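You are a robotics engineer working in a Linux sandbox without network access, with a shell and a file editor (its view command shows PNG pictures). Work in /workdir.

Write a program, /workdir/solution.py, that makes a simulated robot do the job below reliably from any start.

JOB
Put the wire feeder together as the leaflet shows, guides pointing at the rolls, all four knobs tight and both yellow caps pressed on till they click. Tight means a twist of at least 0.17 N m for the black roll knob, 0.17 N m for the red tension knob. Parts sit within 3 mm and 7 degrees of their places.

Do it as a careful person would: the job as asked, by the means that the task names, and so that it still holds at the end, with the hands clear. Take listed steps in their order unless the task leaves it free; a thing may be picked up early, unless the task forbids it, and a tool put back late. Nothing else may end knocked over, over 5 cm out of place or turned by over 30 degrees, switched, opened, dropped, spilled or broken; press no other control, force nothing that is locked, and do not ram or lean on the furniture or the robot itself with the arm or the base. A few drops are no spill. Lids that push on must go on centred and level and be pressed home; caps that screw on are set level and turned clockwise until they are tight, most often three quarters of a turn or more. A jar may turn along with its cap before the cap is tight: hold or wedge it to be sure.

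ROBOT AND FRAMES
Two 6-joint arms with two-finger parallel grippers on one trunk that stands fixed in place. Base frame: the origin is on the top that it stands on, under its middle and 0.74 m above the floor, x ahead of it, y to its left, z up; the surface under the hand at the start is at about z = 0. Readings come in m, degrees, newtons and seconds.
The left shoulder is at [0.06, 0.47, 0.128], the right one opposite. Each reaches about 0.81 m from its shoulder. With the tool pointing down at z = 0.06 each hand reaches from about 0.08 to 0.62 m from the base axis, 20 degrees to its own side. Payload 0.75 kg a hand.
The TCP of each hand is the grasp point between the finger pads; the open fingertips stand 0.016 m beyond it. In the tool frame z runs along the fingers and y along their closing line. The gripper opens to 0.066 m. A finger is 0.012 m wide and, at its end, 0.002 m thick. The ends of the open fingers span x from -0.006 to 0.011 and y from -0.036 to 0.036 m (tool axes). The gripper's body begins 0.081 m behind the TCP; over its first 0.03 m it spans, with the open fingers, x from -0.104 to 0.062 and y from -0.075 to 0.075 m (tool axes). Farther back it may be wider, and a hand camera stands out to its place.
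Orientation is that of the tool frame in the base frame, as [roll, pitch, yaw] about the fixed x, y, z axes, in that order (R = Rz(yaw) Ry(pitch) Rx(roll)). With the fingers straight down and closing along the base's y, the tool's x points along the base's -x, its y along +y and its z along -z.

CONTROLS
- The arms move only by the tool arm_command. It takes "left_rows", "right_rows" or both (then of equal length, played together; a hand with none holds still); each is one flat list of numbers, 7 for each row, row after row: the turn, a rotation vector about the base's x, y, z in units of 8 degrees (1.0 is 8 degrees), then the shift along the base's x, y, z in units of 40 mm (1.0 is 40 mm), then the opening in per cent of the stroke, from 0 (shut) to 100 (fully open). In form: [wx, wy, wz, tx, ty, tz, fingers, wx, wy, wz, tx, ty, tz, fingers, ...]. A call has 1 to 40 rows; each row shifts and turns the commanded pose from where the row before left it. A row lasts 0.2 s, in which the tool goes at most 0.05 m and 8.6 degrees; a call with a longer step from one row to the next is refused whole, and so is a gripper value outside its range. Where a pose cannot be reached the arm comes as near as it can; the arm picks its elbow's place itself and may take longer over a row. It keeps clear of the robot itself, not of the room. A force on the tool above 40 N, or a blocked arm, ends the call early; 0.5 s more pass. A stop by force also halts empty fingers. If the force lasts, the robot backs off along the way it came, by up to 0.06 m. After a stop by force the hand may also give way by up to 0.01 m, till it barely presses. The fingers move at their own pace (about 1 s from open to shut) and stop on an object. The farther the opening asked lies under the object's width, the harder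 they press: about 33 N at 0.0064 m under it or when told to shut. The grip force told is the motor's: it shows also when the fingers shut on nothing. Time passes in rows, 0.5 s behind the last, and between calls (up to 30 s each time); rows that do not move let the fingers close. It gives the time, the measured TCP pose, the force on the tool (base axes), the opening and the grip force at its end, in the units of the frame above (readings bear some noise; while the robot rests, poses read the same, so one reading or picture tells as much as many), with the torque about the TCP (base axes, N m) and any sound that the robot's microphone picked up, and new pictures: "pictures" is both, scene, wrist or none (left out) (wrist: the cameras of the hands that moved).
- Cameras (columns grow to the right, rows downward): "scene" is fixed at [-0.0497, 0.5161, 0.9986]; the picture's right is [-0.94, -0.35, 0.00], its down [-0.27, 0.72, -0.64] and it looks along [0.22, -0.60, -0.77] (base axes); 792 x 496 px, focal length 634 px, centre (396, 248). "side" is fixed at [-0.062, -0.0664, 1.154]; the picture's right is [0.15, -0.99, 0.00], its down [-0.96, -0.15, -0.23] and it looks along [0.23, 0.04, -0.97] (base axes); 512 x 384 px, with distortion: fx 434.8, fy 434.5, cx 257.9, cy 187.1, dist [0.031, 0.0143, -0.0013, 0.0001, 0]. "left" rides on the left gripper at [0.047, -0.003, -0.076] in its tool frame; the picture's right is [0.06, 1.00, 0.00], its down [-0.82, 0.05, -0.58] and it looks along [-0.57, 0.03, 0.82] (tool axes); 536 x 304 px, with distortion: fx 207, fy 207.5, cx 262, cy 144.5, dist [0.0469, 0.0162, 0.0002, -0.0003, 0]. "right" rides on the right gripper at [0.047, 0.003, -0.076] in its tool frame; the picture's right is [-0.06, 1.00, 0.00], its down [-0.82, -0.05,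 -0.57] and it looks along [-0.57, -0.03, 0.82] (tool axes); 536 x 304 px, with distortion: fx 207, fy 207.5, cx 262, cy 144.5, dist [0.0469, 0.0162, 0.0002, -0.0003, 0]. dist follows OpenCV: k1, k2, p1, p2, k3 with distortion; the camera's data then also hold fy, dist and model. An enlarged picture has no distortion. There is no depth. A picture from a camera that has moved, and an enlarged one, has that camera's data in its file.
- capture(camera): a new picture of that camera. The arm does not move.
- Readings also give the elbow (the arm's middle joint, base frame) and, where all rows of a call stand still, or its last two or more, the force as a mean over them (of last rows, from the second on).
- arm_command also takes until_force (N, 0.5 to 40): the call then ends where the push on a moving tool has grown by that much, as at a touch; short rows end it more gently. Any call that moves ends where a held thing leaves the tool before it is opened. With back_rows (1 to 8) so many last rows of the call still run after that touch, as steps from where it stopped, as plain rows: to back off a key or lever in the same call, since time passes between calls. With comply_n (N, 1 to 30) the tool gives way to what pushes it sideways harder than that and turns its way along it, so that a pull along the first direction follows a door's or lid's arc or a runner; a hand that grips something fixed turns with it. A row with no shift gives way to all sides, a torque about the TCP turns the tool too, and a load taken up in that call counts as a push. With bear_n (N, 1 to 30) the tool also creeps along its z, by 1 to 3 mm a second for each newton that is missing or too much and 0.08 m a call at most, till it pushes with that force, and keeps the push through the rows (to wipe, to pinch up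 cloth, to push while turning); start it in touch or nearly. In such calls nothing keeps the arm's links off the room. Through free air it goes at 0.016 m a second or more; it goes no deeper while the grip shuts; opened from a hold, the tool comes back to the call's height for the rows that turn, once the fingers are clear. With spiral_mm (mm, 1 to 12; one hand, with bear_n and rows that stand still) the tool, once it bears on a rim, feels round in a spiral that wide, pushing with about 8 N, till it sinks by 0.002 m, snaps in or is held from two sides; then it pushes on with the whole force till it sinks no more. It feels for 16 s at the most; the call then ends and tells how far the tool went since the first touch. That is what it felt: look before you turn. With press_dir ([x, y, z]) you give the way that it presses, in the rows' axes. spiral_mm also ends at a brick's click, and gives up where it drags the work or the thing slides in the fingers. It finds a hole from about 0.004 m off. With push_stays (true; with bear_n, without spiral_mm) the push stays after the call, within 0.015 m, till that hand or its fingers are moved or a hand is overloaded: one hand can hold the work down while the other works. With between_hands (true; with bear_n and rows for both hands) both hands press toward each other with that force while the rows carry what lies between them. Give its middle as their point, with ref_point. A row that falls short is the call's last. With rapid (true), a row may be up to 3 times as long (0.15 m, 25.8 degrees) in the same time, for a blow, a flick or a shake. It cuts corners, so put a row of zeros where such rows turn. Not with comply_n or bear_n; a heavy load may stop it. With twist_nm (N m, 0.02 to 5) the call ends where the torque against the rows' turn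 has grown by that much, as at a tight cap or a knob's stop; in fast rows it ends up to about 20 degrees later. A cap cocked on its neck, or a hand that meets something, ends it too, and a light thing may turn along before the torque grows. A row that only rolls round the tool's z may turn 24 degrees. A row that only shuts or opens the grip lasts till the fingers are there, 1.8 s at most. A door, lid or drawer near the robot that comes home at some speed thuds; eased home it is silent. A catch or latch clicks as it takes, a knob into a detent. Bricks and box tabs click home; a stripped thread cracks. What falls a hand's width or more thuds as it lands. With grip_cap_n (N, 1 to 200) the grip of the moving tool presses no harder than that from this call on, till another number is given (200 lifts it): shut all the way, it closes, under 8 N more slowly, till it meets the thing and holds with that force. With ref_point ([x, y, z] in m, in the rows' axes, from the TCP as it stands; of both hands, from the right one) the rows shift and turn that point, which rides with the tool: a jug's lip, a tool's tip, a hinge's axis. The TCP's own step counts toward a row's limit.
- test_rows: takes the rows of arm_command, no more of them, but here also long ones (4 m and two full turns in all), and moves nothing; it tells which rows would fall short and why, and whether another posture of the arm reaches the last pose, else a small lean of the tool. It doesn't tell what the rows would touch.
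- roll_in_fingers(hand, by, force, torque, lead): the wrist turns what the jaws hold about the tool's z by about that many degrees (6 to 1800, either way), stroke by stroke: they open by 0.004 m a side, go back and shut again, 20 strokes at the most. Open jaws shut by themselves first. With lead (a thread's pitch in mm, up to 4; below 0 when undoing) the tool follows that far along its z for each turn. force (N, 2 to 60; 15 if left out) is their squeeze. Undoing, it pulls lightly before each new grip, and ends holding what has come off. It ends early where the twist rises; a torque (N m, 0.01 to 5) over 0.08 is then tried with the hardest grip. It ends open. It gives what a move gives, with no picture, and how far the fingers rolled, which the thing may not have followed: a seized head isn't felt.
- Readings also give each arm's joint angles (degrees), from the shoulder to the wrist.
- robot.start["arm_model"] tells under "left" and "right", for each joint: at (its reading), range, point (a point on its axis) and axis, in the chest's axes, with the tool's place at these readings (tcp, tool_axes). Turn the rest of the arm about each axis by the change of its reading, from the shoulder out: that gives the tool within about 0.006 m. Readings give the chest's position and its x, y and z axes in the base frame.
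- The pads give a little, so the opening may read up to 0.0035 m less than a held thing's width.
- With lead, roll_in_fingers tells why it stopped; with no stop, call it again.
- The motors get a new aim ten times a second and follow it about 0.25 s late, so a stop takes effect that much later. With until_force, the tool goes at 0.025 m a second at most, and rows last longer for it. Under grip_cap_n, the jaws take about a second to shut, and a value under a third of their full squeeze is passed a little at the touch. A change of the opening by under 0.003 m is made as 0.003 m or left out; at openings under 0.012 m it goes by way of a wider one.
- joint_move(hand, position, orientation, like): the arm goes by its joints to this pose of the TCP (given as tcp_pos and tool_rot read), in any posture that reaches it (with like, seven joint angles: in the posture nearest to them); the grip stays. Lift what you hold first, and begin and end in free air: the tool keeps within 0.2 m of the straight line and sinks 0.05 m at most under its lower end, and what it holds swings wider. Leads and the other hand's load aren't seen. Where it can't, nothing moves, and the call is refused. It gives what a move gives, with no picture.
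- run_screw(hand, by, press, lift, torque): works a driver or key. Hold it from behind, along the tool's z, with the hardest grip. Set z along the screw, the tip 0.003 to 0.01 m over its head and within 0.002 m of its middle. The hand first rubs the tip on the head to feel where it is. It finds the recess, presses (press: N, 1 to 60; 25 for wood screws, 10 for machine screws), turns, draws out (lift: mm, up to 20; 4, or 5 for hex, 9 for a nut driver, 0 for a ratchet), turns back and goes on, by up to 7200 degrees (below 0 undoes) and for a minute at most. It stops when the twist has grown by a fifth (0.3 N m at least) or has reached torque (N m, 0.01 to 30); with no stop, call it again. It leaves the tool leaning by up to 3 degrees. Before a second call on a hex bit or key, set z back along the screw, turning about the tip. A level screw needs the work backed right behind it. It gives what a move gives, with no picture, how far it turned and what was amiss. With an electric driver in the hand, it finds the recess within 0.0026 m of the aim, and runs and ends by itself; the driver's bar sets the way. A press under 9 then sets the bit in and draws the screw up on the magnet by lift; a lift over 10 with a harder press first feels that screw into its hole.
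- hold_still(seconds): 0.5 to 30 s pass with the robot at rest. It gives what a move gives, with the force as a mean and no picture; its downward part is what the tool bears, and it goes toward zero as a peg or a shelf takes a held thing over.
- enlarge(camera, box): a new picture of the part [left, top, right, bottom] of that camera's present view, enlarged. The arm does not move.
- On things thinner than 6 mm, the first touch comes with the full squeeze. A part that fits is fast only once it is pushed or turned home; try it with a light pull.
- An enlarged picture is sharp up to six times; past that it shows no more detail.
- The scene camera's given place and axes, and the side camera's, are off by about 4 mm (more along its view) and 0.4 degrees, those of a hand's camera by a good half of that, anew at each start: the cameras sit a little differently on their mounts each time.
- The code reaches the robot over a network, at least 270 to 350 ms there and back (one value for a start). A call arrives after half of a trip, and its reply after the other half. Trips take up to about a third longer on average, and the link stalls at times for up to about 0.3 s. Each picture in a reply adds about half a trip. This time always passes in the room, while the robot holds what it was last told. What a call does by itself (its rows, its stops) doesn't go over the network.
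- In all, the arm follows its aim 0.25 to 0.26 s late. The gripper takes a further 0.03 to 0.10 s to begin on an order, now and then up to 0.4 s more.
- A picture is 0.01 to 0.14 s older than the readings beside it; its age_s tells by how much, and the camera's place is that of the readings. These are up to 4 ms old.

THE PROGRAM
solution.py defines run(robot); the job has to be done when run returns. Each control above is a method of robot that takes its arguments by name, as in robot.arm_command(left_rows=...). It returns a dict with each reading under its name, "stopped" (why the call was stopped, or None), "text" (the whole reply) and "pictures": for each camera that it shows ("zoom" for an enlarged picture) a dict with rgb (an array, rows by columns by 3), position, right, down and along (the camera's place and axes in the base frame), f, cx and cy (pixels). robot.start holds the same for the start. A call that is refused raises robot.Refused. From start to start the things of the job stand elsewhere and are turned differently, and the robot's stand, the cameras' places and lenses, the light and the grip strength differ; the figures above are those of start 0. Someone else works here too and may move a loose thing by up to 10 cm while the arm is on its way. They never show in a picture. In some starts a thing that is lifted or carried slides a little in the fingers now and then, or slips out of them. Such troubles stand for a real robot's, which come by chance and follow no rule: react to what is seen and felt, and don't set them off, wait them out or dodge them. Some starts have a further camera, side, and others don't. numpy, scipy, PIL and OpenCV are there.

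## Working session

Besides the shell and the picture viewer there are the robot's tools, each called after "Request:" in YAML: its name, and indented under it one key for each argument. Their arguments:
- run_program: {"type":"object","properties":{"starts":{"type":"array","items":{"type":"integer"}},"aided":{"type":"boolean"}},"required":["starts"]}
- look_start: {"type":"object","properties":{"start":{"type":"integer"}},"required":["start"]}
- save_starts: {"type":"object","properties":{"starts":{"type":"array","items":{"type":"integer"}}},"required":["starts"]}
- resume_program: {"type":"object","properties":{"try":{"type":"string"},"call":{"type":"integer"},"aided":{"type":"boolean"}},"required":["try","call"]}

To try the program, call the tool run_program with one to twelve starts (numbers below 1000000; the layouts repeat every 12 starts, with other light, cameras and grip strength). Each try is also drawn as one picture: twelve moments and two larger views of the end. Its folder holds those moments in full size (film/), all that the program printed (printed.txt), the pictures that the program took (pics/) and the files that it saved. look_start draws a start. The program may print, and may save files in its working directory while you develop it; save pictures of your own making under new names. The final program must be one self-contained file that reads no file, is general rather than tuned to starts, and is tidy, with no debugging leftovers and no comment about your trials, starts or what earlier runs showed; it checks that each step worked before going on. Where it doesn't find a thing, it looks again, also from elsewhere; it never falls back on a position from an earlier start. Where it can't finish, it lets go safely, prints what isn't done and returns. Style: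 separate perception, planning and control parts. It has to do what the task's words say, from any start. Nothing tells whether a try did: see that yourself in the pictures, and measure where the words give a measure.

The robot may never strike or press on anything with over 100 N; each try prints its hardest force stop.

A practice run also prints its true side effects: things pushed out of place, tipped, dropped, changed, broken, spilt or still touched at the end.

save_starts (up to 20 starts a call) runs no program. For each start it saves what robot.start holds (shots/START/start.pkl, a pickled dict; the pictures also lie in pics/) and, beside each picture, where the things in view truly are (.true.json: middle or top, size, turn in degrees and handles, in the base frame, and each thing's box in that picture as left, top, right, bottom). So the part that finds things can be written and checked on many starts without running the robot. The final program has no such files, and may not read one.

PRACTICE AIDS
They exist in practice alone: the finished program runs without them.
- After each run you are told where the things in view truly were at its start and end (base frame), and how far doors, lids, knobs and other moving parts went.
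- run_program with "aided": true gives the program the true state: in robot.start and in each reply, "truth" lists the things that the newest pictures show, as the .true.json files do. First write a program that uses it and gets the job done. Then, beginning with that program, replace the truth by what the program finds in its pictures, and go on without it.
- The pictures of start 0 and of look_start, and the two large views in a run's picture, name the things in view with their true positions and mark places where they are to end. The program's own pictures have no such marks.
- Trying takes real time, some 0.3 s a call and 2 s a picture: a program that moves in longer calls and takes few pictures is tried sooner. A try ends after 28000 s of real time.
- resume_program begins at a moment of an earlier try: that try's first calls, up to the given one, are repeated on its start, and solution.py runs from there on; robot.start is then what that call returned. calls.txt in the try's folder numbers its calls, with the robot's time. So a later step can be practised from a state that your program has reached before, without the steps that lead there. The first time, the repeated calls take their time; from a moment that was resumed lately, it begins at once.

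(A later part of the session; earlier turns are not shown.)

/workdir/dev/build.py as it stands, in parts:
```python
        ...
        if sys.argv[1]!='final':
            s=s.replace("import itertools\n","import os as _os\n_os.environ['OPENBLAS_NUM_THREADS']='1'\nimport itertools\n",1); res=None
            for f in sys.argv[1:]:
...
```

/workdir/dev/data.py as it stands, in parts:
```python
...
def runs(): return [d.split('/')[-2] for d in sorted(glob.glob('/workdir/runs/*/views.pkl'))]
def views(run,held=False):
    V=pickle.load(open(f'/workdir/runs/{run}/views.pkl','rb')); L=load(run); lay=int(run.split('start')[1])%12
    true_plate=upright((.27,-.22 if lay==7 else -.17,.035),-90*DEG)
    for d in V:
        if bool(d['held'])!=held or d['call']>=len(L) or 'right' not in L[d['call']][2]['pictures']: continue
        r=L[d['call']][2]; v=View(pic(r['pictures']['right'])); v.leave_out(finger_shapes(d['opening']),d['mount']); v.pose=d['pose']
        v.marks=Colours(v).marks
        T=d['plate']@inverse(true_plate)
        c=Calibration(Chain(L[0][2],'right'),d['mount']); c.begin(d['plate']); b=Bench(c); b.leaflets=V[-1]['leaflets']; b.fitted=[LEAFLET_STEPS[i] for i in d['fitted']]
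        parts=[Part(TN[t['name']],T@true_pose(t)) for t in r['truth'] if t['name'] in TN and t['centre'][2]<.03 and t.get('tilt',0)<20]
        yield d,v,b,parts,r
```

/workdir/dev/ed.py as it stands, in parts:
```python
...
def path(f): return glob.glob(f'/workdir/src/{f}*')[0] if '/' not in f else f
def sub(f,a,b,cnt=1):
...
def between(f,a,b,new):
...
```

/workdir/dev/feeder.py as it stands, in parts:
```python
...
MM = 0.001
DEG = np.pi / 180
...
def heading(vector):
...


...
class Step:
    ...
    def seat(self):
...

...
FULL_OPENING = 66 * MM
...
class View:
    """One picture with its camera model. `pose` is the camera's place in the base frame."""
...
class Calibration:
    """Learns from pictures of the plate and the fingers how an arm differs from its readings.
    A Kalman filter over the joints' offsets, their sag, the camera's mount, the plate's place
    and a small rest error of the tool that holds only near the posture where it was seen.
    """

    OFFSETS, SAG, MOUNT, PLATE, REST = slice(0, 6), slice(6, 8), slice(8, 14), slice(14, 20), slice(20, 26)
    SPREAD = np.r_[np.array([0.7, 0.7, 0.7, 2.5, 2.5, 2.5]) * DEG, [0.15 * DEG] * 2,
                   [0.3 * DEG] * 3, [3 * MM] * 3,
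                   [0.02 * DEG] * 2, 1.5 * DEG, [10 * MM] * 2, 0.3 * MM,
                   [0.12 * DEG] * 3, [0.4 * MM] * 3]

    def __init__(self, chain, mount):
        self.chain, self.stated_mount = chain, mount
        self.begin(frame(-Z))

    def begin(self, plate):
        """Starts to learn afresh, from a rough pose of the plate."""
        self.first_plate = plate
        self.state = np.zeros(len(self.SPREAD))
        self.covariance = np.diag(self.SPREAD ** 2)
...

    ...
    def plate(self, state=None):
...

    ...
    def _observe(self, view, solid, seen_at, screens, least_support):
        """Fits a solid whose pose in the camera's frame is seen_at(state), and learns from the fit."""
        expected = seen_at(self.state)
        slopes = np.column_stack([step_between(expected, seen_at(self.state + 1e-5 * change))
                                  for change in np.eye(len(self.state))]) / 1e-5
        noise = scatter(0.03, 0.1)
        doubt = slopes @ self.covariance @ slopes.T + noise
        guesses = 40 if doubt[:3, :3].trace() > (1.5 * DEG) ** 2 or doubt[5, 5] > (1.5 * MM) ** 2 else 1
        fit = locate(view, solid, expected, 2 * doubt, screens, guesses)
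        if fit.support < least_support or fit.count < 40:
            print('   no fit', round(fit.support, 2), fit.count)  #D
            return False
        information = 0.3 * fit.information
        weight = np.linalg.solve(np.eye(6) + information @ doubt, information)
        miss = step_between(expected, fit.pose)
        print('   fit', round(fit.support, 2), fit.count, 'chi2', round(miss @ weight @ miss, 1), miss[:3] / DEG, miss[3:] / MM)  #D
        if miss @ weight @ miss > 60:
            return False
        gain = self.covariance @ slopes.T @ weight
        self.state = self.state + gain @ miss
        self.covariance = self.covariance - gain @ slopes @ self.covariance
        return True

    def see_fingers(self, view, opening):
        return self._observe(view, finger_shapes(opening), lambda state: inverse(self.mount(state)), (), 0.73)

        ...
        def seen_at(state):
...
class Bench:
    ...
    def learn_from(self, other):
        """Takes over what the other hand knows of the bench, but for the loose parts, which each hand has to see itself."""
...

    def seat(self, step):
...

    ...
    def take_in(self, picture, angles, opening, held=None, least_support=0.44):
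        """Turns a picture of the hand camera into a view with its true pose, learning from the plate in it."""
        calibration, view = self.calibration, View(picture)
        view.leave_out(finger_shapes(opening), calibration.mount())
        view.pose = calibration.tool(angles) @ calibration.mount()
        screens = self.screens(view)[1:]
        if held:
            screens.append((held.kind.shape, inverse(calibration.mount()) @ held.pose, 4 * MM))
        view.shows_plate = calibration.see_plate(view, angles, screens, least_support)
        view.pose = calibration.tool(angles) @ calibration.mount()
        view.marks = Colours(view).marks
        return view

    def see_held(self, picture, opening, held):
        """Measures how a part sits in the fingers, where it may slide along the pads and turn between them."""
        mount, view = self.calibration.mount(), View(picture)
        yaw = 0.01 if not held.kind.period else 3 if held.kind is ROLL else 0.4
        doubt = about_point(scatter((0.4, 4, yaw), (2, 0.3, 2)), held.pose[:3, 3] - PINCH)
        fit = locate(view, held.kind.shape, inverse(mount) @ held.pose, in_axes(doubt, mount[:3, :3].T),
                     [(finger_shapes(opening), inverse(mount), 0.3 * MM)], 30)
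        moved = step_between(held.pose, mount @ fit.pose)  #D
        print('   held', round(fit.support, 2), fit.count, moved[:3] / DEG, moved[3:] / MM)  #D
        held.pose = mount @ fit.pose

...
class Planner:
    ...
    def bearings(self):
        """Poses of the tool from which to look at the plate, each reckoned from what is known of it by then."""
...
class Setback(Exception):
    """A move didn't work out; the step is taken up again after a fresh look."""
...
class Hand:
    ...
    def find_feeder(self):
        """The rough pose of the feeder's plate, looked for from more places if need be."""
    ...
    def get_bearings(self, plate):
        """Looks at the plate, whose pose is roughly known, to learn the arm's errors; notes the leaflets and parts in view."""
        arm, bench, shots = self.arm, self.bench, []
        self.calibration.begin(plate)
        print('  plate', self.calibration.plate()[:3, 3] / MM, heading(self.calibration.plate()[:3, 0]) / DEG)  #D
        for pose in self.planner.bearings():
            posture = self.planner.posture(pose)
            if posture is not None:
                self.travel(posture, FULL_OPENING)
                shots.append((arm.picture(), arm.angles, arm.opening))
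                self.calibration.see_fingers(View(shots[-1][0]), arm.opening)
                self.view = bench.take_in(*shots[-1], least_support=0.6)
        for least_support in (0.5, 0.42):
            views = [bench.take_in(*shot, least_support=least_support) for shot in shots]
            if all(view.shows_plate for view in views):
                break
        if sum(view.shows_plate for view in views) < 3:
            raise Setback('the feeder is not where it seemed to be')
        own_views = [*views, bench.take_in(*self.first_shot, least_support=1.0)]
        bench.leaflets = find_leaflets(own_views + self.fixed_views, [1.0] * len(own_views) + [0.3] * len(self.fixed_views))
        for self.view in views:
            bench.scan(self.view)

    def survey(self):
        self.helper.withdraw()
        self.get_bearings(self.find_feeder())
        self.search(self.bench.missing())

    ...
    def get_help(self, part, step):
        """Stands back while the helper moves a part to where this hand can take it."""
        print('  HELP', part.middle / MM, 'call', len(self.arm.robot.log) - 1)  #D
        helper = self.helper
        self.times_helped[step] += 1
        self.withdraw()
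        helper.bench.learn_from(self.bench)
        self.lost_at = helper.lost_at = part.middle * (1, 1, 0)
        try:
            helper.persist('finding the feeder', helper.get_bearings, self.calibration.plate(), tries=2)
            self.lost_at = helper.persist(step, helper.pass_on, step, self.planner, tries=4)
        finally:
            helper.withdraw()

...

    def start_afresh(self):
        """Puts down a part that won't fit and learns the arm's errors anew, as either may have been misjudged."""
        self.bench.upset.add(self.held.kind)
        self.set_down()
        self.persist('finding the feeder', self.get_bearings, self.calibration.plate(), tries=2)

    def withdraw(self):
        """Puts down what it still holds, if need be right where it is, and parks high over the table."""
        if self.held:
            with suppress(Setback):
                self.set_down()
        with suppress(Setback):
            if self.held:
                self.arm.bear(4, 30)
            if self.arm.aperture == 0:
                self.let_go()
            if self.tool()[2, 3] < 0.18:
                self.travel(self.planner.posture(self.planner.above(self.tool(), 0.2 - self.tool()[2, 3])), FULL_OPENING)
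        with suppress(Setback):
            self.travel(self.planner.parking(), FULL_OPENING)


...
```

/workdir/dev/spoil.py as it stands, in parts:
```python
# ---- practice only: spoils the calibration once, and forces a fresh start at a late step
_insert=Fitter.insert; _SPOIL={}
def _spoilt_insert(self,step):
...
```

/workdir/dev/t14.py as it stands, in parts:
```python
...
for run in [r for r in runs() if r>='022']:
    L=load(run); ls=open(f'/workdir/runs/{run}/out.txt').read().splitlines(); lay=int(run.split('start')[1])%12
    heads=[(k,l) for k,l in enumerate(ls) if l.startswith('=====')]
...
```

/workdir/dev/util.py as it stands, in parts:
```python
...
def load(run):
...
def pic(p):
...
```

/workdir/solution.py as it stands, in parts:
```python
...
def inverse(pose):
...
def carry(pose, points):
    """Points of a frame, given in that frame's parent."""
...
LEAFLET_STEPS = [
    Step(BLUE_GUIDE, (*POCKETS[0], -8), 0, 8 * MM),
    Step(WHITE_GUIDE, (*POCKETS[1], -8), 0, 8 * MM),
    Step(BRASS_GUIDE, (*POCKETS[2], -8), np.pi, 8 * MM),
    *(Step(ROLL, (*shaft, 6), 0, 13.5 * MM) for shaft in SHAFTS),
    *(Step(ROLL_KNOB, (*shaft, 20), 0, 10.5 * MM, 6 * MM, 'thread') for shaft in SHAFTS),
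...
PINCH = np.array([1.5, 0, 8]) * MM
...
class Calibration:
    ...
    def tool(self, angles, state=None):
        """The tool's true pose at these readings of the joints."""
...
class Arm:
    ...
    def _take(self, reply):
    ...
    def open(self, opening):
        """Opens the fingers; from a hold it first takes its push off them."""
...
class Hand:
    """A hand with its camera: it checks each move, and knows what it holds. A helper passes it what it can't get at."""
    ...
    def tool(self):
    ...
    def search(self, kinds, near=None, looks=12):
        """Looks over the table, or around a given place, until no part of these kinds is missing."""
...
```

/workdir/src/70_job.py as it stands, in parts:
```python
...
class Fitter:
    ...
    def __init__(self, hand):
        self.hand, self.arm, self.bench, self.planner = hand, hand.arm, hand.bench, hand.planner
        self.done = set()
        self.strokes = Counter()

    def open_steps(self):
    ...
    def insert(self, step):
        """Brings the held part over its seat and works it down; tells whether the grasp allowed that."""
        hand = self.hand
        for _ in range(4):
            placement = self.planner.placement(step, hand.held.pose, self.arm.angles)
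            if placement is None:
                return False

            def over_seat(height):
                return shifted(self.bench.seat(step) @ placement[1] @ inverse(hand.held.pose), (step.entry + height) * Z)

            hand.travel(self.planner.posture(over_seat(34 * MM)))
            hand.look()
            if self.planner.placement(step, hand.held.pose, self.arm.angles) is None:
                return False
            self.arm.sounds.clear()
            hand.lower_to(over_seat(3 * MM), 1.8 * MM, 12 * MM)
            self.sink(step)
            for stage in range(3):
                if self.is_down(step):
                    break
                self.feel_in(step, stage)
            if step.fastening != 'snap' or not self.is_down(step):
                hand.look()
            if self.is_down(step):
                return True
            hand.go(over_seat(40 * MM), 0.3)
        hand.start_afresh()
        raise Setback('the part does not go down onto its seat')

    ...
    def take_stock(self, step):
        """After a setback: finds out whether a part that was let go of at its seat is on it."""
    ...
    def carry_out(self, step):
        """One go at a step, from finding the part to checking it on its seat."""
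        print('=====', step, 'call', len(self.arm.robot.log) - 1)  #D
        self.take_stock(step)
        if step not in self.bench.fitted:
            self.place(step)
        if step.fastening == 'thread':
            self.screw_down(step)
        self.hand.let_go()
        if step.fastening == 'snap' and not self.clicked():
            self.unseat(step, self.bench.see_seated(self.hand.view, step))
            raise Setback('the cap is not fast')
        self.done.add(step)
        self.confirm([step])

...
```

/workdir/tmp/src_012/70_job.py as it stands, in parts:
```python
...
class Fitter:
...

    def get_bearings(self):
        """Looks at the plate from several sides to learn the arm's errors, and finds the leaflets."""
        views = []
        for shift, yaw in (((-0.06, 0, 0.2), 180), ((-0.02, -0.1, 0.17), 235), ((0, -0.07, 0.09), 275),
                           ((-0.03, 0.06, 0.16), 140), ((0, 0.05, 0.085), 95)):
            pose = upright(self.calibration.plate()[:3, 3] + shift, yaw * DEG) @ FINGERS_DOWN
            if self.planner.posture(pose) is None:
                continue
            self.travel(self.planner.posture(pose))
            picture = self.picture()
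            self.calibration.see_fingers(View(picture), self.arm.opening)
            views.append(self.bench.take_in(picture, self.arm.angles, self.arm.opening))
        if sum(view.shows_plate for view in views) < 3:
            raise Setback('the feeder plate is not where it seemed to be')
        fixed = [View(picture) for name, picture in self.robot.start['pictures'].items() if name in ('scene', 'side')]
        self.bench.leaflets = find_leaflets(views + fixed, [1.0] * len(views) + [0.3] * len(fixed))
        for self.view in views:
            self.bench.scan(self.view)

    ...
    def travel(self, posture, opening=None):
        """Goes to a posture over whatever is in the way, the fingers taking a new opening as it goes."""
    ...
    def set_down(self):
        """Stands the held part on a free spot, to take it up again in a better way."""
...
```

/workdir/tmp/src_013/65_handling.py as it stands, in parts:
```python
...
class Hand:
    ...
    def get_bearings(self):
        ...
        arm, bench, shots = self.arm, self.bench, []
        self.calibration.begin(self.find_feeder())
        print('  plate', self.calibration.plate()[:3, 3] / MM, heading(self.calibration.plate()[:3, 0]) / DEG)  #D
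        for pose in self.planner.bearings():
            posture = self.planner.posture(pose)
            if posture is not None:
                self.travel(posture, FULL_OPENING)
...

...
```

```bash
cd /workdir; awk '/call 541/{p=1} p' runs/025_start113/out.txt | grep  "stroke\|tight\|width\|off seat\|=====" | head -50 | cut -c1-190; grep -h "tight" runs/02[12]_start113/out.txt
```

```text
===== red tension knob (inlet side) call 541
   width 24.0 21.9
   t=1248.6 off seat [-0.1  0.3 18.7] tilt 0.1 F [1.2 0.7 2. ]
   t=1251.1 off seat [0.3 0.7 6.7] tilt 0.2 F [-1.9 -2.6 11.6]
   t=1251.1 off seat [0.3 0.7 6.7] tilt 0.2 F [-1.9 -2.6 11.6]
   t=1251.1 off seat [ 0.  -1.1  7.2] tilt 0.3 F [-1.9 -2.6 11.6]
   t=1270.4 stroke 161 -0.01 0.024 7.8
   t=1287.6 stroke 162 0.0 0.0228 3.8
   t=1303.5 stroke 161 0.01 0.024 -3.0
   t=1320.7 stroke 160 0.04 0.024 4.1
   t=1337.9 stroke 161 0.0 0.024 4.2
   t=1353.5 stroke 162 0.01 0.024 1.4
   t=1369.2 stroke 102 -0.09 0.024 -2.4
   not tight [0.1, 0.12, 0.22, 0.22, 0.22, 0.23, 0.25, 0.22, 0.24, 0.27, 0.21, 0.23, 0.19, 0.1, 0.18, 0.2, 0.19, 0.23, 0.12, 0.19]
   t=1417.3 stroke -78 0.0 0.0052 1.8
   tight 8 [0.24, 0.22, 0.12, 0.12, 0.17, 0.25, 0.3, 0.31]
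===== red tension knob (outlet side) call 660
   width 23.599999999999998 21.8
   t=1463.5 off seat [-1.3  0.2 16.4] tilt 0.1 F [1.1 0.7 1.8]
   t=1465.7 off seat [ 0.1 -0.4  7.4] tilt 0.4 F [ 0.   0.1 13.6]
   t=1465.7 off seat [ 0.1 -0.4  7.4] tilt 0.4 F [ 0.   0.1 13.6]
   t=1465.7 off seat [-0.2 -0.4  7.5] tilt 0.2 F [ 0.   0.1 13.6]
   t=1484.0 stroke 162 -0.01 0.0236 8.4
   t=1499.8 stroke 162 0.03 0.0228 10.9
   t=1518.1 stroke 162 0.05 0.024 2.5
   t=1532.3 stroke 161 0.02 0.0224 3.4
   t=1547.5 stroke 162 0.03 0.0224 5.1
   t=1565.3 stroke 162 0.04 0.0232 0.0
   t=1582.2 stroke 153 -0.08 0.0232 -1.2
   not tight [0.17, 0.15, 0.08, 0.09, -0.01]
   t=1609.8 stroke -156 -0.14 0.0232 0.6
   tight 8 [0.1, 0.08, 0.11, 0.13, 0.18, 0.22, 0.24, 0.29, 0.11, 0.23, 0.34]
===== last check call 762
   not tight [0.23, 0.26, 0.29, 0.22, 0.18, 0.26, 0.22, 0.31, 0.22, 0.24, 0.11, 0.18, 0.19, 0.24, 0.19, 0.26, 0.14, 0.22, 0.29, 0.24]
   tight 9 [0.08, 0.12, 0.17, 0.21, 0.27, 0.16, 0.19, 0.25, 0.29, 0.34, 0.3]
   tight 7 [0.21, 0.3, 0.3, 0.21, 0.16, 0.26, 0.31, 0.26, 0.26, 0.2, 0.25, 0.14, 0.18, 0.3, 0.38]
   not tight [0.2, 0.27, 0.27, 0.23, 0.18, 0.25, 0.28, 0.23, 0.19, 0.15, 0.15, 0.18, 0.27, 0.28, 0.23, 0.2, 0.24, 0.29, 0.25, 0.19]
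   tight 8 [0.2, 0.22, 0.32, 0.21, 0.17, 0.22, 0.31, 0.27, 0.16, 0.17, 0.38, 0.24, 0.44, 0.46]
   not tight [0.21, 0.2, 0.27, 0.15, 0.22, 0.24, 0.25, 0.24, 0.15, 0.12, 0.05, 0.17, 0.16, 0.19, 0.21, 0.18, 0.19, 0.21, 0.19, 0.2]
   tight 8 [0.13, 0.16, 0.22, 0.28, 0.21, 0.21, 0.29, 0.35, 0.31]
   tight 7 [0.11, 0.2, 0.23, 0.2, 0.25, 0.24, 0.2, 0.21, 0.27, 0.32]
   tight 8 [0.13, 0.18, 0.19, 0.24, 0.16, 0.17, 0.13, 0.11, 0.21, 0.28, 0.32]
   tight 7 [0.15, 0.24, 0.26, 0.23, 0.17, 0.15, 0.11, 0.11, 0.21, 0.23, 0.27, 0.19, 0.16, 0.19, 0.33, 0.29]
   tight 7 [0.19, 0.27, 0.2, 0.27, 0.28]
```

```bash
cd /workdir; grep -n "shows_plate\|get_bearings\|least_support" src/*.py; cat > tmp/e26.py <<'EOF'
import sys; sys.path.insert(0,'dev')
from ed import *
sub('40','''                   [0.12 * DEG] * 3, [0.4 * MM] * 3]
''','''                   [0.12 * DEG] * 3, [0.4 * MM] * 3]
    NO_FIT = 60
''')
sub('40','''        """Fits a solid whose pose in the camera's frame is seen_at(state), and learns from the fit."""
''','''        """Fits a solid whose pose in the camera's frame is seen_at(state), and learns from the fit.

        Gives the misfit (chi squared) between the fit and what was expected, NO_FIT where nothing was learnt.
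        """
''')
sub('40','''  #D
            return False
        information''','''  #D
            return self.NO_FIT
        information''')
sub('40','''        if miss @ weight @ miss > 60:
            return False
''','''        if miss @ weight @ miss >= self.NO_FIT:
            return self.NO_FIT
''')
sub('40','''        return True
''','''        return miss @ weight @ miss
''')
sub('40','''        return self._observe(view, finger_shapes''','''        self._observe(view, finger_shapes''')
sub('45','view.shows_plate = ','view.misfit = ')
sub('45','''    def see_held(self''','''    def gauge(self, shots):
        """Settles the calibration by shots of the plate, each (picture, angles, opening), and gives their views.

        One wrong fit misleads all later ones. So where the shots disagree with what has been learnt,
        it is learnt afresh with each of them first in turn, and what fits them best is kept.
        """
        calibration, outcomes = self.calibration, []
        for again in range(len(shots) + 1):
            if again:
                calibration.begin(calibration.first_plate)
                for picture, angles, opening in shots[again - 1:] + shots[:again - 1]:
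                    calibration.see_fingers(View(picture), opening)
                    self.take_in(picture, angles, opening)
            views = [self.take_in(*shot) for shot in shots]
            outcomes.append((sum(view.misfit for view in views), views, dict(vars(calibration))))
            print('  GAUGE' if again else '# gauge', again, [round(float(view.misfit), 1) for view in views])  #D
            if outcomes[-1][0] < 7 * len(shots):
                break
        _, views, learnt = min(outcomes, key=lambda outcome: outcome[0])
        vars(calibration).update(learnt)
        return views

    def see_held(self''')
between('65','    def get_bearings(self','        own_views =','''    def get_bearings(self):
        """Looks at the plate from several sides to learn the arm's errors; notes the leaflets and parts in view."""
        arm, bench, shots = self.arm, self.bench, []
        print('  plate', self.calibration.plate()[:3, 3] / MM, heading(self.calibration.plate()[:3, 0]) / DEG)  #D
        for pose in self.planner.bearings():
            posture = self.planner.posture(pose)
            if posture is not None:
                self.travel(posture, FULL_OPENING)
                shots.append((arm.picture(), arm.angles, arm.opening))
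                self.calibration.see_fingers(View(shots[-1][0]), arm.opening)
                self.view = bench.take_in(*shots[-1], least_support=0.6)
        views = bench.gauge(shots)
        if sum(view.misfit < Calibration.NO_FIT for view in views) < 3:
            raise Setback('the feeder is not where it seemed to be')
''')
sub('65','''        self.get_bearings(self.find_feeder())
''','''        self.calibration.begin(self.find_feeder())
        self.get_bearings()
''')
sub('65','''        helper.bench.learn_from(self.bench)
''','''        helper.bench.learn_from(self.bench)
        helper.calibration.begin(self.calibration.plate())
''')
sub('65',"helper.get_bearings, self.calibration.plate(), tries=2)","helper.get_bearings, tries=2)")
between('65','    def start_afresh(self','    def withdraw','''    def start_afresh(self):
        """Puts the held part down and takes new bearings, as either may have been misjudged."""
        print('  AFRESH')  #D
        self.bench.upset.add(self.held.kind)
        self.set_down()
        self.get_bearings()

''')
sub('70','''        hand.start_afresh()
''','')
sub('70','''        self.strokes = Counter()
''','''        self.goes, self.strokes = Counter(), Counter()
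''')
sub('70','''        """One go at a step, from finding the part to checking it on its seat."""
''','''        """One go at a step, from finding the part to checking it on its seat. Every second go begins with an empty hand."""
''')
sub('70','''  #D
        self.take_stock(step)
''','''  #D
        self.goes[step] += 1
        if self.hand.held and self.goes[step] % 2 == 0:
            self.hand.start_afresh()
        self.take_stock(step)
''')
EOF
python3 tmp/e26.py; python3 dev/build.py; grep -n "shows_plate\|get_bearings" src/*.py; sed -n '/def place/,/^    # ----/p' src/70_job.py
```

```text
src/40_calibration.py:55:    def _observe(self, view, solid, seen_at, screens, least_support):
src/40_calibration.py:64:        if fit.support < least_support or fit.count < 40:
src/40_calibration.py:81:    def see_plate(self, view, angles, screens, least_support):
src/40_calibration.py:89:        return self._observe(view, PLATE, seen_at, screens, least_support)
src/45_bench.py:46:    def take_in(self, picture, angles, opening, held=None, least_support=0.44):
src/45_bench.py:54:        view.shows_plate = calibration.see_plate(view, angles, screens, least_support)
src/65_handling.py:46:    def get_bearings(self, plate):
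src/65_handling.py:57:                self.view = bench.take_in(*shots[-1], least_support=0.6)
src/65_handling.py:58:        for least_support in (0.5, 0.42):
src/65_handling.py:59:            views = [bench.take_in(*shot, least_support=least_support) for shot in shots]
src/65_handling.py:60:            if all(view.shows_plate for view in views):
src/65_handling.py:62:        if sum(view.shows_plate for view in views) < 3:
src/65_handling.py:64:        own_views = [*views, bench.take_in(*self.first_shot, least_support=1.0)]
src/65_handling.py:71:        self.get_bearings(self.find_feeder())
src/65_handling.py:197:            helper.persist('finding the feeder', helper.get_bearings, self.calibration.plate(), tries=2)
src/65_handling.py:298:        self.persist('finding the feeder', self.get_bearings, self.calibration.plate(), tries=2)
src/65_handling.py:46:    def get_bearings(self):
src/65_handling.py:68:        self.get_bearings()
src/65_handling.py:195:            helper.persist('finding the feeder', helper.get_bearings, tries=2)
src/65_handling.py:297:        self.get_bearings()
    def place(self, step):
        """Fetches a part and puts it on its seat, by way of a new grasp where the first doesn't fit there."""
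        for _ in range(5):
            if not self.hand.held:
                self.hand.pick_up(step)
            if self.hand.grasp.firm and self.insert(step):
                if step.fastening == 'snap':
                    self.press_home()
                self.bench.fitted.append(step)
                return
            self.hand.set_down()
        raise Setback('the part cannot be taken up in a way that fits')

    # ---- screwing knobs down
```

```bash
cd /workdir; cmp solution.py tmp/solution_023.py && echo "solution = clean 023"; grep -c "def gauge" src/45_bench.py; cd dev; python3 build.py; cat > c4.py <<'EOF'
import os; os.environ['OPENBLAS_NUM_THREADS']='1'
from data import *
import io, contextlib, re, time
np.set_printoptions(precision=1)
def replay(run,first_capture,fitted,V,L):
    class R: start={**L[0][2],'pictures':{c:pic(p) for c,p in L[0][2]['pictures'].items()}}
    h=Hand(R,'right'); c=h.calibration; h.bench.fitted=[LEAFLET_STEPS[i] for i in fitted]; c.begin(V[0]['first']); shots=[]
    caps=[i for i,e in enumerate(L) if e[0]=='capture' and i>=first_capture][:5]; out=io.StringIO(); t=time.time()
    with contextlib.redirect_stdout(out):
        for i in caps:
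            h.arm._take(L[i-1][2]); shots.append((pic(L[i][2]['pictures']['right']),h.arm.angles,h.arm.opening))
            c.see_fingers(View(shots[-1][0]),h.arm.opening); h.bench.take_in(*shots[-1],least_support=0.6)
        views=h.bench.gauge(shots)
    sums=[round(sum(eval(l[l.index('['):]))) for l in out.getvalue().splitlines() if 'gauge' in l.lower()]
    errs=[]
    for d in V:
        ref=carry(inverse(d['plate'])@d['tool'],PINCH)
        if d['held'] and np.linalg.norm(ref)<.12 and OK(d['call']) and 'right' in L[d['call']][2]['pictures']:
            errs.append(carry(inverse(c.plate())@c.tool(d['angles']),PINCH)-ref)
    print(run,first_capture,len(fitted),sums,'err mean',np.mean(errs,0)/MM if errs else None,'%.0fs'%(time.time()-t),flush=True)
for run in runs():
    if not run.startswith(tuple(sys.argv[1:])): continue
    V=pickle.load(open(f'/workdir/runs/{run}/views.pkl','rb')); L=load(run); txt=open(f'/workdir/runs/{run}/out.txt').read()
    OK=lambda k:True
    if 'FORCED' in txt:
        a=int(re.search(r'SETBACK at call (\d+)',txt)[1]); b=int(re.search(r'practice\n  SETBACK at call (\d+)',txt)[1]); OK=lambda k:a<k<b-12
        f=[i for i,e in enumerate(L) if e[0]=='capture' and i<=b][-5]
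        replay(run,f,[d for d in V if d['call']<=f][-1]['fitted'],V,L)
    replay(run,0,[],V,L)
EOF
python3 c4.py 025 018 > ../tmp/c4a.txt 2>&1 & python3 c4.py 021 022 019 > ../tmp/c4b.txt 2>&1; wait; cat ../tmp/c4a.txt ../tmp/c4b.txt
```

```text
solution = clean 023
1
018_start27 0 0 [5] err mean [-0.1  0.  -0.1] 3s
018_start35 0 0 [7] err mean [0.1 0.1 0.2] 2s
018_start36 0 0 [7] err mean [ 0.  -0.1  0. ] 2s
018_start37 0 0 [5] err mean [ 0.1 -0.4 -0.2] 2s
018_start38 0 0 [8] err mean [ 0.1 -0.3 -0. ] 2s
018_start41 0 0 [9] err mean [ 0.2  0.4 -0. ] 2s
018_start42 0 0 [13] err mean [ 0.  -0.3 -0. ] 3s
018_start54 0 0 [11] err mean [-0.  -0.3 -0.2] 3s
018_start56 0 0 [12] err mean [ 0.3  0.  -0.3] 3s
018_start66 0 0 [11] err mean [-0.1 -0.1  0. ] 3s
018_start68 0 0 [12] err mean [ 0.3 -0.3  2.9] 3s
018_start78 0 0 [22] err mean [ 0.4 -0.6 -0.8] 3s
025_start113 529 11 [26] err mean [ 0.4  0.3 -0. ] 7s
025_start113 0 0 [12] err mean [ 0.3  0.1 -0. ] 3s
025_start131 571 12 [3] err mean [ 0.7 -0.2  0.2] 3s
025_start131 0 0 [8] err mean [ 0.3 -0.3 -0.2] 2s
025_start138 528 10 [45, 9] err mean [-0.2  0.7  0.1] 7s
025_start138 0 0 [16] err mean [-0.1  0.3 -0.1] 3s
025_start68 522 11 [26] err mean [ 0.3 -0.2  0.4] 6s
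025_start68 0 0 [12] err mean [-0.  -0.  -0.3] 3s
025_start73 0 0 [10] err mean [-1.8  6.4  0. ] 3s
025_start9 549 10 [12] err mean [ 0.4  0.6 -0. ] 4s
025_start9 0 0 [12] err mean [0.5 0.3 0.1] 3s
019_start25 0 0 [8] err mean [ 0.1 -0.4 -0.1] 3s
019_start26 0 0 [8] err mean [ 0.5 -0.6  2.9] 3s
019_start29 0 0 [23] err mean [ 0.2  0.4 -0.1] 3s
019_start31 0 0 [10] err mean [ 0.2 -0.2 -0.5] 3s
019_start33 0 0 [14] err mean [-0.1  0.5  0.2] 3s
019_start45 0 0 [6] err mean [0.2 0.2 0.1] 3s
019_start46 0 0 [7] err mean [0.1 0.3 0.2] 3s
019_start47 0 0 [9] err mean [ 0.5 -0.  -0.2] 3s
019_start48 0 0 [6] err mean [ 0.2  0.  -0.1] 3s
019_start51 0 0 [12] err mean [0.3 0.1 0.2] 3s
021_start103 0 0 [6] err mean [0. 0. 0.] 3s
021_start108 0 0 [6] err mean [0.3 0.1 0.1] 3s
021_start110 0 0 [10] err mean [ 0.2 -0.3 -0.2] 3s
021_start111 0 0 [8] err mean [0.1 0.2 0.1] 3s
021_start112 0 0 [9] err mean [ 0.2  0.  -0.1] 3s
021_start113 0 0 [6] err mean [0.6 0.3 4.3] 3s
021_start114 0 0 [6] err mean [-0.4 -0.3 -0.1] 3s
021_start115 0 0 [8] err mean [ 0.2  0.2 -0.1] 3s
021_start116 0 0 [7] err mean [-0.  -0.1  0.2] 3s
021_start117 0 0 [6] err mean [ 0.4  0.4 -0. ] 3s
022_start108 0 0 [6] err mean [ 0.4  0.1 -0.1] 3s
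022_start113 0 0 [7] err mean [0.5 0.6 4.3] 3s
022_start118 0 0 [12] err mean [0.3 0.5 0.1] 4s
022_start119 0 0 [11] err mean [0.1 0.1 0.2] 3s
022_start121 0 0 [7] err mean [ 0.1 -0.2  0. ] 3s
022_start122 0 0 [10] err mean [-0.  -0.6 -0. ] 3s
022_start123 0 0 [7] err mean [ 0. -0. -0.] 3s
022_start124 0 0 [10] err mean [ 0.2  0.3 -0.2] 3s
022_start126 0 0 [7] err mean [ 0.1 -0.2 -0.1] 3s
022_start127 0 0 [8] err mean [ 0.1  0.1 -0.1] 3s
```

```bash
cd /workdir; python3 dev/build.py dev dev/spoil.py; python3 -m py_compile solution.py
```

```text
(no output)
```

Request:
run_program:
  starts: [73,9,68,26,19]
  aided: true

```text
start 73: the program ran to its end; ended at 1233 s after 610 calls; force stops 0; side effects: none; picture: runs/026_start73/film.png
truly, at the start (base frame, m): blue wire guide middle [0.08, -0.061, 0.015], turned 1.0 degrees; white wire guide middle [0.309, 0.022, 0.015], turned -101.0 degrees; brass wire guide middle [0.347, 0.017, 0.015], turned -88.0 degrees; drive roll middle [0.157, -0.014, 0.007], turned -99.0 degrees; pressure arm middle [0.132, -0.308, 0.012], turned -6.0 degrees; drive roll middle [0.239, 0.11, 0.007], turned 79.0 degrees; pressure arm middle [0.438, -0.312, 0.012], turned 144.0 degrees; black roll knob middle [0.388, -0.065, 0.009], turned 113.0 degrees; red tension knob middle [0.034, -0.335, 0.016], turned -101.0 degrees; yellow pivot cap middle [0.323, -0.344, 0.008], turned 55.0 degrees; black roll knob middle [0.461, -0.014, 0.009], turned 34.0 degrees; red tension knob middle [0.198, -0.469, 0.016], turned -54.0 degrees; yellow pivot cap middle [0.314, -0.46, 0.008], turned 92.0 degrees; brass retaining cap middle [0.31, 0.49, 0.016], turned -90.0 degrees; leaflet middle [0.559, 0.34, 0.133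], turned -90.0 degrees; copper nozzle middle [0.22, 0.49, 0.023], turned -90.0 degrees
truly, at the end (base frame, m): blue wire guide middle [0.27, -0.08, 0.042], turned -90.0 degrees; white wire guide middle [0.27, -0.17, 0.042], turned -90.0 degrees; brass wire guide middle [0.27, -0.261, 0.042], turned 90.0 degrees; drive roll middle [0.25, -0.125, 0.048], turned -90.0 degrees; pressure arm middle [0.299, -0.215, 0.047], turned -90.0 degrees; drive roll middle [0.25, -0.215, 0.048], turned 90.0 degrees; pressure arm middle [0.299, -0.125, 0.047], turned -90.0 degrees; black roll knob middle [0.25, -0.125, 0.064], turned 94.0 degrees; red tension knob middle [0.316, -0.099, 0.069], turned -177.0 degrees; yellow pivot cap middle [0.316, -0.189, 0.061], turned 85.0 degrees; black roll knob middle [0.25, -0.215, 0.064], turned 9.0 degrees; red tension knob middle [0.316, -0.241, 0.069], turned -39.0 degrees; yellow pivot cap middle [0.316, -0.151, 0.061], turned 138.0 degrees; brass retaining cap middle [0.31, 0.49, 0.016], turned -90.0 degrees; copper nozzle middle [0.22, 0.49, 0.023], turned -90.0 degrees; new electrode middle [0.335, 0.25, 0.022], turned -90.0 degrees
real time 1272 cpu 87 calls 611

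start 9: the program ran to its end; ended at 1476 s after 729 calls; force stops 0; side effects: none; picture: runs/026_start9/film.png
truly, at the start (base frame, m): blue wire guide middle [0.249, 0.011, 0.015], turned -110.0 degrees; white wire guide middle [0.293, 0.014, 0.015], turned -101.0 degrees; brass wire guide middle [0.188, -0.064, 0.015], turned -66.0 degrees; drive roll middle [0.19, 0.063, 0.007], turned -82.0 degrees; pressure arm middle [0.428, -0.368, 0.012], turned 90.0 degrees; drive roll middle [0.257, 0.112, 0.007], turned -146.0 degrees; pressure arm middle [0.257, -0.381, 0.012], turned -144.0 degrees; black roll knob middle [0.386, 0.152, 0.009], turned 177.0 degrees; red tension knob middle [0.161, -0.364, 0.016], turned -155.0 degrees; yellow pivot cap middle [0.265, -0.474, 0.008], turned -111.0 degrees; black roll knob middle [0.374, 0.003, 0.009], turned -109.0 degrees; red tension knob middle [0.354, -0.431, 0.016], turned -121.0 degrees; yellow pivot cap middle [0.429, -0.465, 0.008], turned -143.0 degrees; brass retaining cap middle [0.31, 0.49, 0.016], turned -90.0 degrees; copper nozzle middle [0.22, 0.49, 0.023], turned -90.0 degrees; leaflet middle [0.559, 0.34, 0.133], turned -90.0 degrees
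truly, at the end (base frame, m): blue wire guide middle [0.27, -0.08, 0.042], turned -89.0 degrees; white wire guide middle [0.27, -0.17, 0.042], turned -90.0 degrees; brass wire guide middle [0.27, -0.261, 0.042], turned 89.0 degrees; drive roll middle [0.25, -0.125, 0.048], turned -180.0 degrees; pressure arm middle [0.299, -0.125, 0.047], turned -91.0 degrees; drive roll middle [0.25, -0.215, 0.048], turned 89.0 degrees; pressure arm middle [0.3, -0.215, 0.047], turned -90.0 degrees; black roll knob middle [0.25, -0.215, 0.064], turned 70.0 degrees; red tension knob middle [0.316, -0.241, 0.069], turned -173.0 degrees; yellow pivot cap middle [0.316, -0.151, 0.061], turned -65.0 degrees; black roll knob middle [0.25, -0.125, 0.064], turned -129.0 degrees; red tension knob middle [0.316, -0.099, 0.069], turned -86.0 degrees; yellow pivot cap middle [0.316, -0.189, 0.061], turned -21.0 degrees; brass retaining cap middle [0.31, 0.49, 0.016], turned -90.0 degrees; copper nozzle middle [0.22, 0.49, 0.023], turned -90.0 degrees; new electrode middle [0.335, 0.25, 0.022], turned -90.0 degrees
real time 1558 cpu 119 calls 730

start 68: the program ran to its end; ended at 1537 s after 711 calls; force stops 0; side effects: none; picture: runs/026_start68/film.png
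truly, at the start (base frame, m): blue wire guide middle [0.191, -0.056, 0.015], turned 88.0 degrees; white wire guide middle [0.252, -0.014, 0.015], turned 139.0 degrees; brass wire guide middle [0.315, 0.071, 0.015], turned 80.0 degrees; drive roll middle [0.204, 0.073, 0.007], turned -92.0 degrees; pressure arm middle [0.171, -0.146, 0.012], turned 77.0 degrees; drive roll middle [0.374, 0.094, 0.007], turned 25.0 degrees; pressure arm middle [0.208, -0.371, 0.012], turned -102.0 degrees; black roll knob middle [0.378, -0.092, 0.009], turned -113.0 degrees; red tension knob middle [0.279, -0.379, 0.016], turned -138.0 degrees; yellow pivot cap middle [0.274, -0.481, 0.008], turned 123.0 degrees; black roll knob middle [0.475, 0.087, 0.009], turned 18.0 degrees; red tension knob middle [0.362, -0.336, 0.016], turned 109.0 degrees; yellow pivot cap middle [0.34, -0.467, 0.008], turned 100.0 degrees; brass retaining cap middle [0.31, 0.49, 0.016], turned -90.0 degrees; leaflet middle [0.559, 0.34, 0.133], turned -90.0 degrees; copper nozzle middle [0.22, 0.49, 0.023], turned -90.0 degrees
truly, at the end (base frame, m): blue wire guide middle [0.27, -0.08, 0.042], turned -89.0 degrees; white wire guide middle [0.27, -0.17, 0.042], turned 90.0 degrees; brass wire guide middle [0.27, -0.262, 0.042], turned 90.0 degrees; drive roll middle [0.25, -0.125, 0.048], turned -91.0 degrees; pressure arm middle [0.299, -0.124, 0.047], turned -91.0 degrees; drive roll middle [0.25, -0.215, 0.048], turned 90.0 degrees; pressure arm middle [0.3, -0.215, 0.047], turned -90.0 degrees; black roll knob middle [0.25, -0.125, 0.064], turned -127.0 degrees; red tension knob middle [0.316, -0.099, 0.069], turned -130.0 degrees; yellow pivot cap middle [0.316, -0.189, 0.061], turned 168.0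 degrees; black roll knob middle [0.25, -0.215, 0.064], turned -47.0 degrees; red tension knob middle [0.316, -0.241, 0.069], turned 96.0 degrees; yellow pivot cap middle [0.316, -0.151, 0.061], turned 146.0 degrees; brass retaining cap middle [0.31, 0.49, 0.016], turned -90.0 degrees; new electrode middle [0.335, 0.25, 0.022], turned -90.0 degrees; leaflet middle [0.559, 0.34, 0.133], turned -90.0 degrees
real time 1599 cpu 127 calls 712

start 26: the program ran to its end; ended at 1386 s after 672 calls; force stops 0; side effects: none; picture: runs/026_start26/film.png
truly, at the start (base frame, m): blue wire guide middle [0.284, 0.108, 0.015], turned 100.0 degrees; white wire guide middle [0.202, -0.001, 0.015], turned -63.0 degrees; brass wire guide middle [0.42, -0.095, 0.015], turned 76.0 degrees; drive roll middle [0.202, 0.096, 0.007], turned 178.0 degrees; pressure arm middle [0.135, -0.327, 0.012], turned 43.0 degrees; drive roll middle [0.387, 0.076, 0.007], turned -79.0 degrees; pressure arm middle [0.417, -0.344, 0.012], turned 122.0 degrees; black roll knob middle [0.381, 0.004, 0.009], turned -61.0 degrees; red tension knob middle [0.269, -0.353, 0.016], turned 16.0 degrees; yellow pivot cap middle [0.333, -0.423, 0.008], turned 135.0 degrees; black roll knob middle [0.416, 0.18, 0.009], turned -52.0 degrees; red tension knob middle [0.247, -0.423, 0.016], turned -77.0 degrees; yellow pivot cap middle [0.45, -0.428, 0.008], turned 27.0 degrees; brass retaining cap middle [0.31, 0.49, 0.016], turned -90.0 degrees; leaflet middle [0.559, 0.34, 0.133], turned -90.0 degrees; copper nozzle middle [0.22, 0.49, 0.023], turned -90.0 degrees
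truly, at the end (base frame, m): blue wire guide middle [0.27, -0.08, 0.042], turned -90.0 degrees; white wire guide middle [0.27, -0.17, 0.042], turned -90.0 degrees; brass wire guide middle [0.27, -0.262, 0.042], turned 90.0 degrees; drive roll middle [0.25, -0.125, 0.048], turned -180.0 degrees; pressure arm middle [0.299, -0.215, 0.047], turned -90.0 degrees; drive roll middle [0.25, -0.215, 0.048], turned 180.0 degrees; pressure arm middle [0.3, -0.125, 0.047], turned -90.0 degrees; black roll knob middle [0.25, -0.125, 0.064], turned -78.0 degrees; red tension knob middle [0.316, -0.099, 0.069], turned 11.0 degrees; yellow pivot cap middle [0.316, -0.189, 0.061], turned -180.0 degrees; black roll knob middle [0.25, -0.215, 0.064], turned -158.0 degrees; red tension knob middle [0.316, -0.241, 0.069], turned -104.0 degrees; yellow pivot cap middle [0.316, -0.151, 0.061], turned 72.0 degrees; brass retaining cap middle [0.31, 0.49, 0.016], turned -90.0 degrees; copper nozzle middle [0.22, 0.49, 0.023], turned -90.0 degrees; new electrode middle [0.335, 0.25, 0.022], turned -90.0 degrees
real time 1445 cpu 92 calls 673

start 19: the program ran to its end; ended at 1265 s after 646 calls; force stops 0; side effects: none; picture: runs/026_start19/film.png
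truly, at the start (base frame, m): blue wire guide middle [0.11, -0.17, 0.015], turned -16.0 degrees; white wire guide middle [0.206, -0.093, 0.015], turned 85.0 degrees; brass wire guide middle [0.281, -0.048, 0.015], turned -14.0 degrees; drive roll middle [0.115, 0.083, 0.007], turned -19.0 degrees; pressure arm middle [0.253, -0.394, 0.012], turned -172.0 degrees; drive roll middle [0.273, 0.008, 0.007], turned 59.0 degrees; pressure arm middle [0.137, -0.251, 0.012], turned -27.0 degrees; black roll knob middle [0.368, -0.037, 0.009], turned -77.0 degrees; red tension knob middle [-0.002, -0.324, 0.016], turned 28.0 degrees; yellow pivot cap middle [0.266, -0.523, 0.008], turned -109.0 degrees; black roll knob middle [0.387, 0.076, 0.009], turned 20.0 degrees; red tension knob middle [0.368, -0.529, 0.016], turned 37.0 degrees; yellow pivot cap middle [0.379, -0.38, 0.008], turned 164.0 degrees; brass retaining cap middle [0.31, 0.44, 0.016], turned -90.0 degrees; leaflet middle [0.559, 0.29, 0.133], turned -90.0 degrees; copper nozzle middle [0.22, 0.44, 0.023], turned -90.0 degrees
truly, at the end (base frame, m): blue wire guide middle [0.27, -0.13, 0.042], turned -89.0 degrees; white wire guide middle [0.27, -0.22, 0.042], turned 90.0 degrees; brass wire guide middle [0.27, -0.311, 0.042], turned 90.0 degrees; drive roll middle [0.25, -0.265, 0.048], turned -90.0 degrees; pressure arm middle [0.299, -0.266, 0.047], turned -90.0 degrees; drive roll middle [0.25, -0.175, 0.048], turned 1.0 degrees; pressure arm middle [0.299, -0.175, 0.047], turned -91.0 degrees; black roll knob middle [0.25, -0.175, 0.064], turned -91.0 degrees; red tension knob middle [0.316, -0.291, 0.069], turned -41.0 degrees; yellow pivot cap middle [0.316, -0.201, 0.061], turned -48.0 degrees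; black roll knob middle [0.25, -0.265, 0.064], turned 130.0 degrees; red tension knob middle [0.316, -0.149, 0.069], turned 85.0 degrees; yellow pivot cap middle [0.316, -0.239, 0.061], turned -180.0 degrees; brass retaining cap middle [0.31, 0.44, 0.016], turned -90.0 degrees; copper nozzle middle [0.22, 0.44, 0.023], turned -90.0 degrees; leaflet middle [0.559, 0.29, 0.133], turned -90.0 degrees
real time 1283 cpu 91 calls 647
```

```bash
cd /workdir; cp tmp/solution_023.py solution.py; python3 dev/sum.py 026 120 20
```

```text
## 026_start9 feel: bra0 bra1 bra2 bra0 bra1 bra2
   bragos51 set down at [ 133.7 -142.8    0. ] 0.0
   bragos51 SPOILT
   bragos51 INSPECT brass guide (outlet side)
   driris114 drive roll (inlet side): something is in the way
   driris127 AFRESH
   driris127 set down at [ 150.  -130.    -0.3] 0.0
   driris127 GAUGE 1 [3.0, 1.0, 2.6, 2.2, 6.5]
   driros166 INSPECT brass guide (outlet side)
   driros166 UNSEAT brass guide (outlet side) (np.float64(0.2957771823722446), 0.45091581217269017)
   bragos191 UNSEAT brass guide (outlet side) (np.float64(-0.23336152182613912), 0.28126257171982866)
   bragos191 set down at [ 106.3 -222.2    0. ] 0.0
   blarkos315 set down at [195.  20.   0.] 0.0
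   yelcos477 FORCED
   yelcos477 AFRESH
   yelcos477 set down at [ 510. -490.    0.] 0.0
   yelcos477 yellow cap (outlet side): practice
   yelcos508 >> pop | None
   yelcos508 UNSEAT yellow cap (outlet side) (np.float64(0.6309774062212776), 0.6009856344533279)
   yelcos508 yellow cap (outlet side): the cap is not fast
## 026_start19 feel: dri0 bla0 pre0 red0
   whigm37 set down at [ 135. -130.    0.] 0.0
   driris91 SPOILT
   driris91 drive roll (inlet side): something is in the way
   driris104 AFRESH
   driris104 set down at [225.  -10.   -0.3] 0.0
   driris104 GAUGE 1 [1.4, 1.9, 0.9, 0.2, 3.0]
   blarkos242 set down at [270. -10.   0.] 0.0
   redtkos506 FORCED
   redtkos506 AFRESH
   redtkos506 set down at [ -15. -265.    0.] 0.0
   redtkos506 red tension knob (outlet side): practice
## 026_start26 feel: dri0 dri1 dri2 pre0 pre1 pre2
   driros91 SPOILT
   driros91 set down at [ 105.  -160.    -0.3] 0.0
   driros91 >> None | stopped in row 5 (right hand): the force on the tool changed by as much as was asked; the commanded pose now l
   driros91 drive roll (outlet side): stopped in row 5 (right hand): the force on the tool changed by as much as was asked; the comm
   driros143 AFRESH
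   driros143 set down at [ 120.  -205.    -0.3] 0.0
   driros143 GAUGE 1 [0.7, 1.5, 1.8, 1.7, 2.2]
   blarkos262 set down at [195.  20.   0.] 0.0
   redtkis458 FORCED
   redtkis458 AFRESH
   redtkis458 set down at [ 360. -355.    0.] 0.0
   redtkis458 red tension knob (inlet side): practice
## 026_start68 feel: whi0 whi1 whi2 whi0 whi1 whi2 whi0 whi1 whi2 whi0 whi1 whi2 bla0
   blugis19 set down at [ 120.  -253.9    0. ] 0.0
   whigm55 SPOILT
   whigm55 white guide (middle): the part does not go down onto its seat
   whigm114 AFRESH
   whigm114 set down at [ 105. -250.    0.] 0.0
   whigm114 GAUGE 1 [0.7, 1.8, 6.4, 2.7, 5.2]
   driros189 set down at [ 135.  -250.    -0.3] 0.0
   blarkos308 NO GRASP [461.2 103.4   9. ] 0.0 inf
   blarkos308 HELP [461.2 103.4   9. ] call 308
   blarkos308 ROUTE TIGHT [-2, -2, -7, -8, -9, -5, -2]
   blarkos308 set down at [195.  20.   0.] 0.0
   redtkis501 FORCED
   redtkis501 AFRESH
   redtkis501 set down at [ 270. -430.    0.] 0.0
   redtkis501 red tension knob (inlet side): practice
## 026_start73 feel: blu0 bla0
   whigm38 set down at [ 135. -145.    0.] 0.0
   driris92 SPOILT
   driris92 drive roll (inlet side): something is in the way
   driris105 AFRESH
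   driris105 set down at [ 150.  -130.    -0.3] 0.0
   driris105 GAUGE 1 [0.7, 0.6, 1.3, 1.0, 2.7]
   yelcos383 FORCED
   yelcos383 set down at [ 300. -370.    0.] 0.0
   yelcos383 yellow cap (outlet side): practice
```

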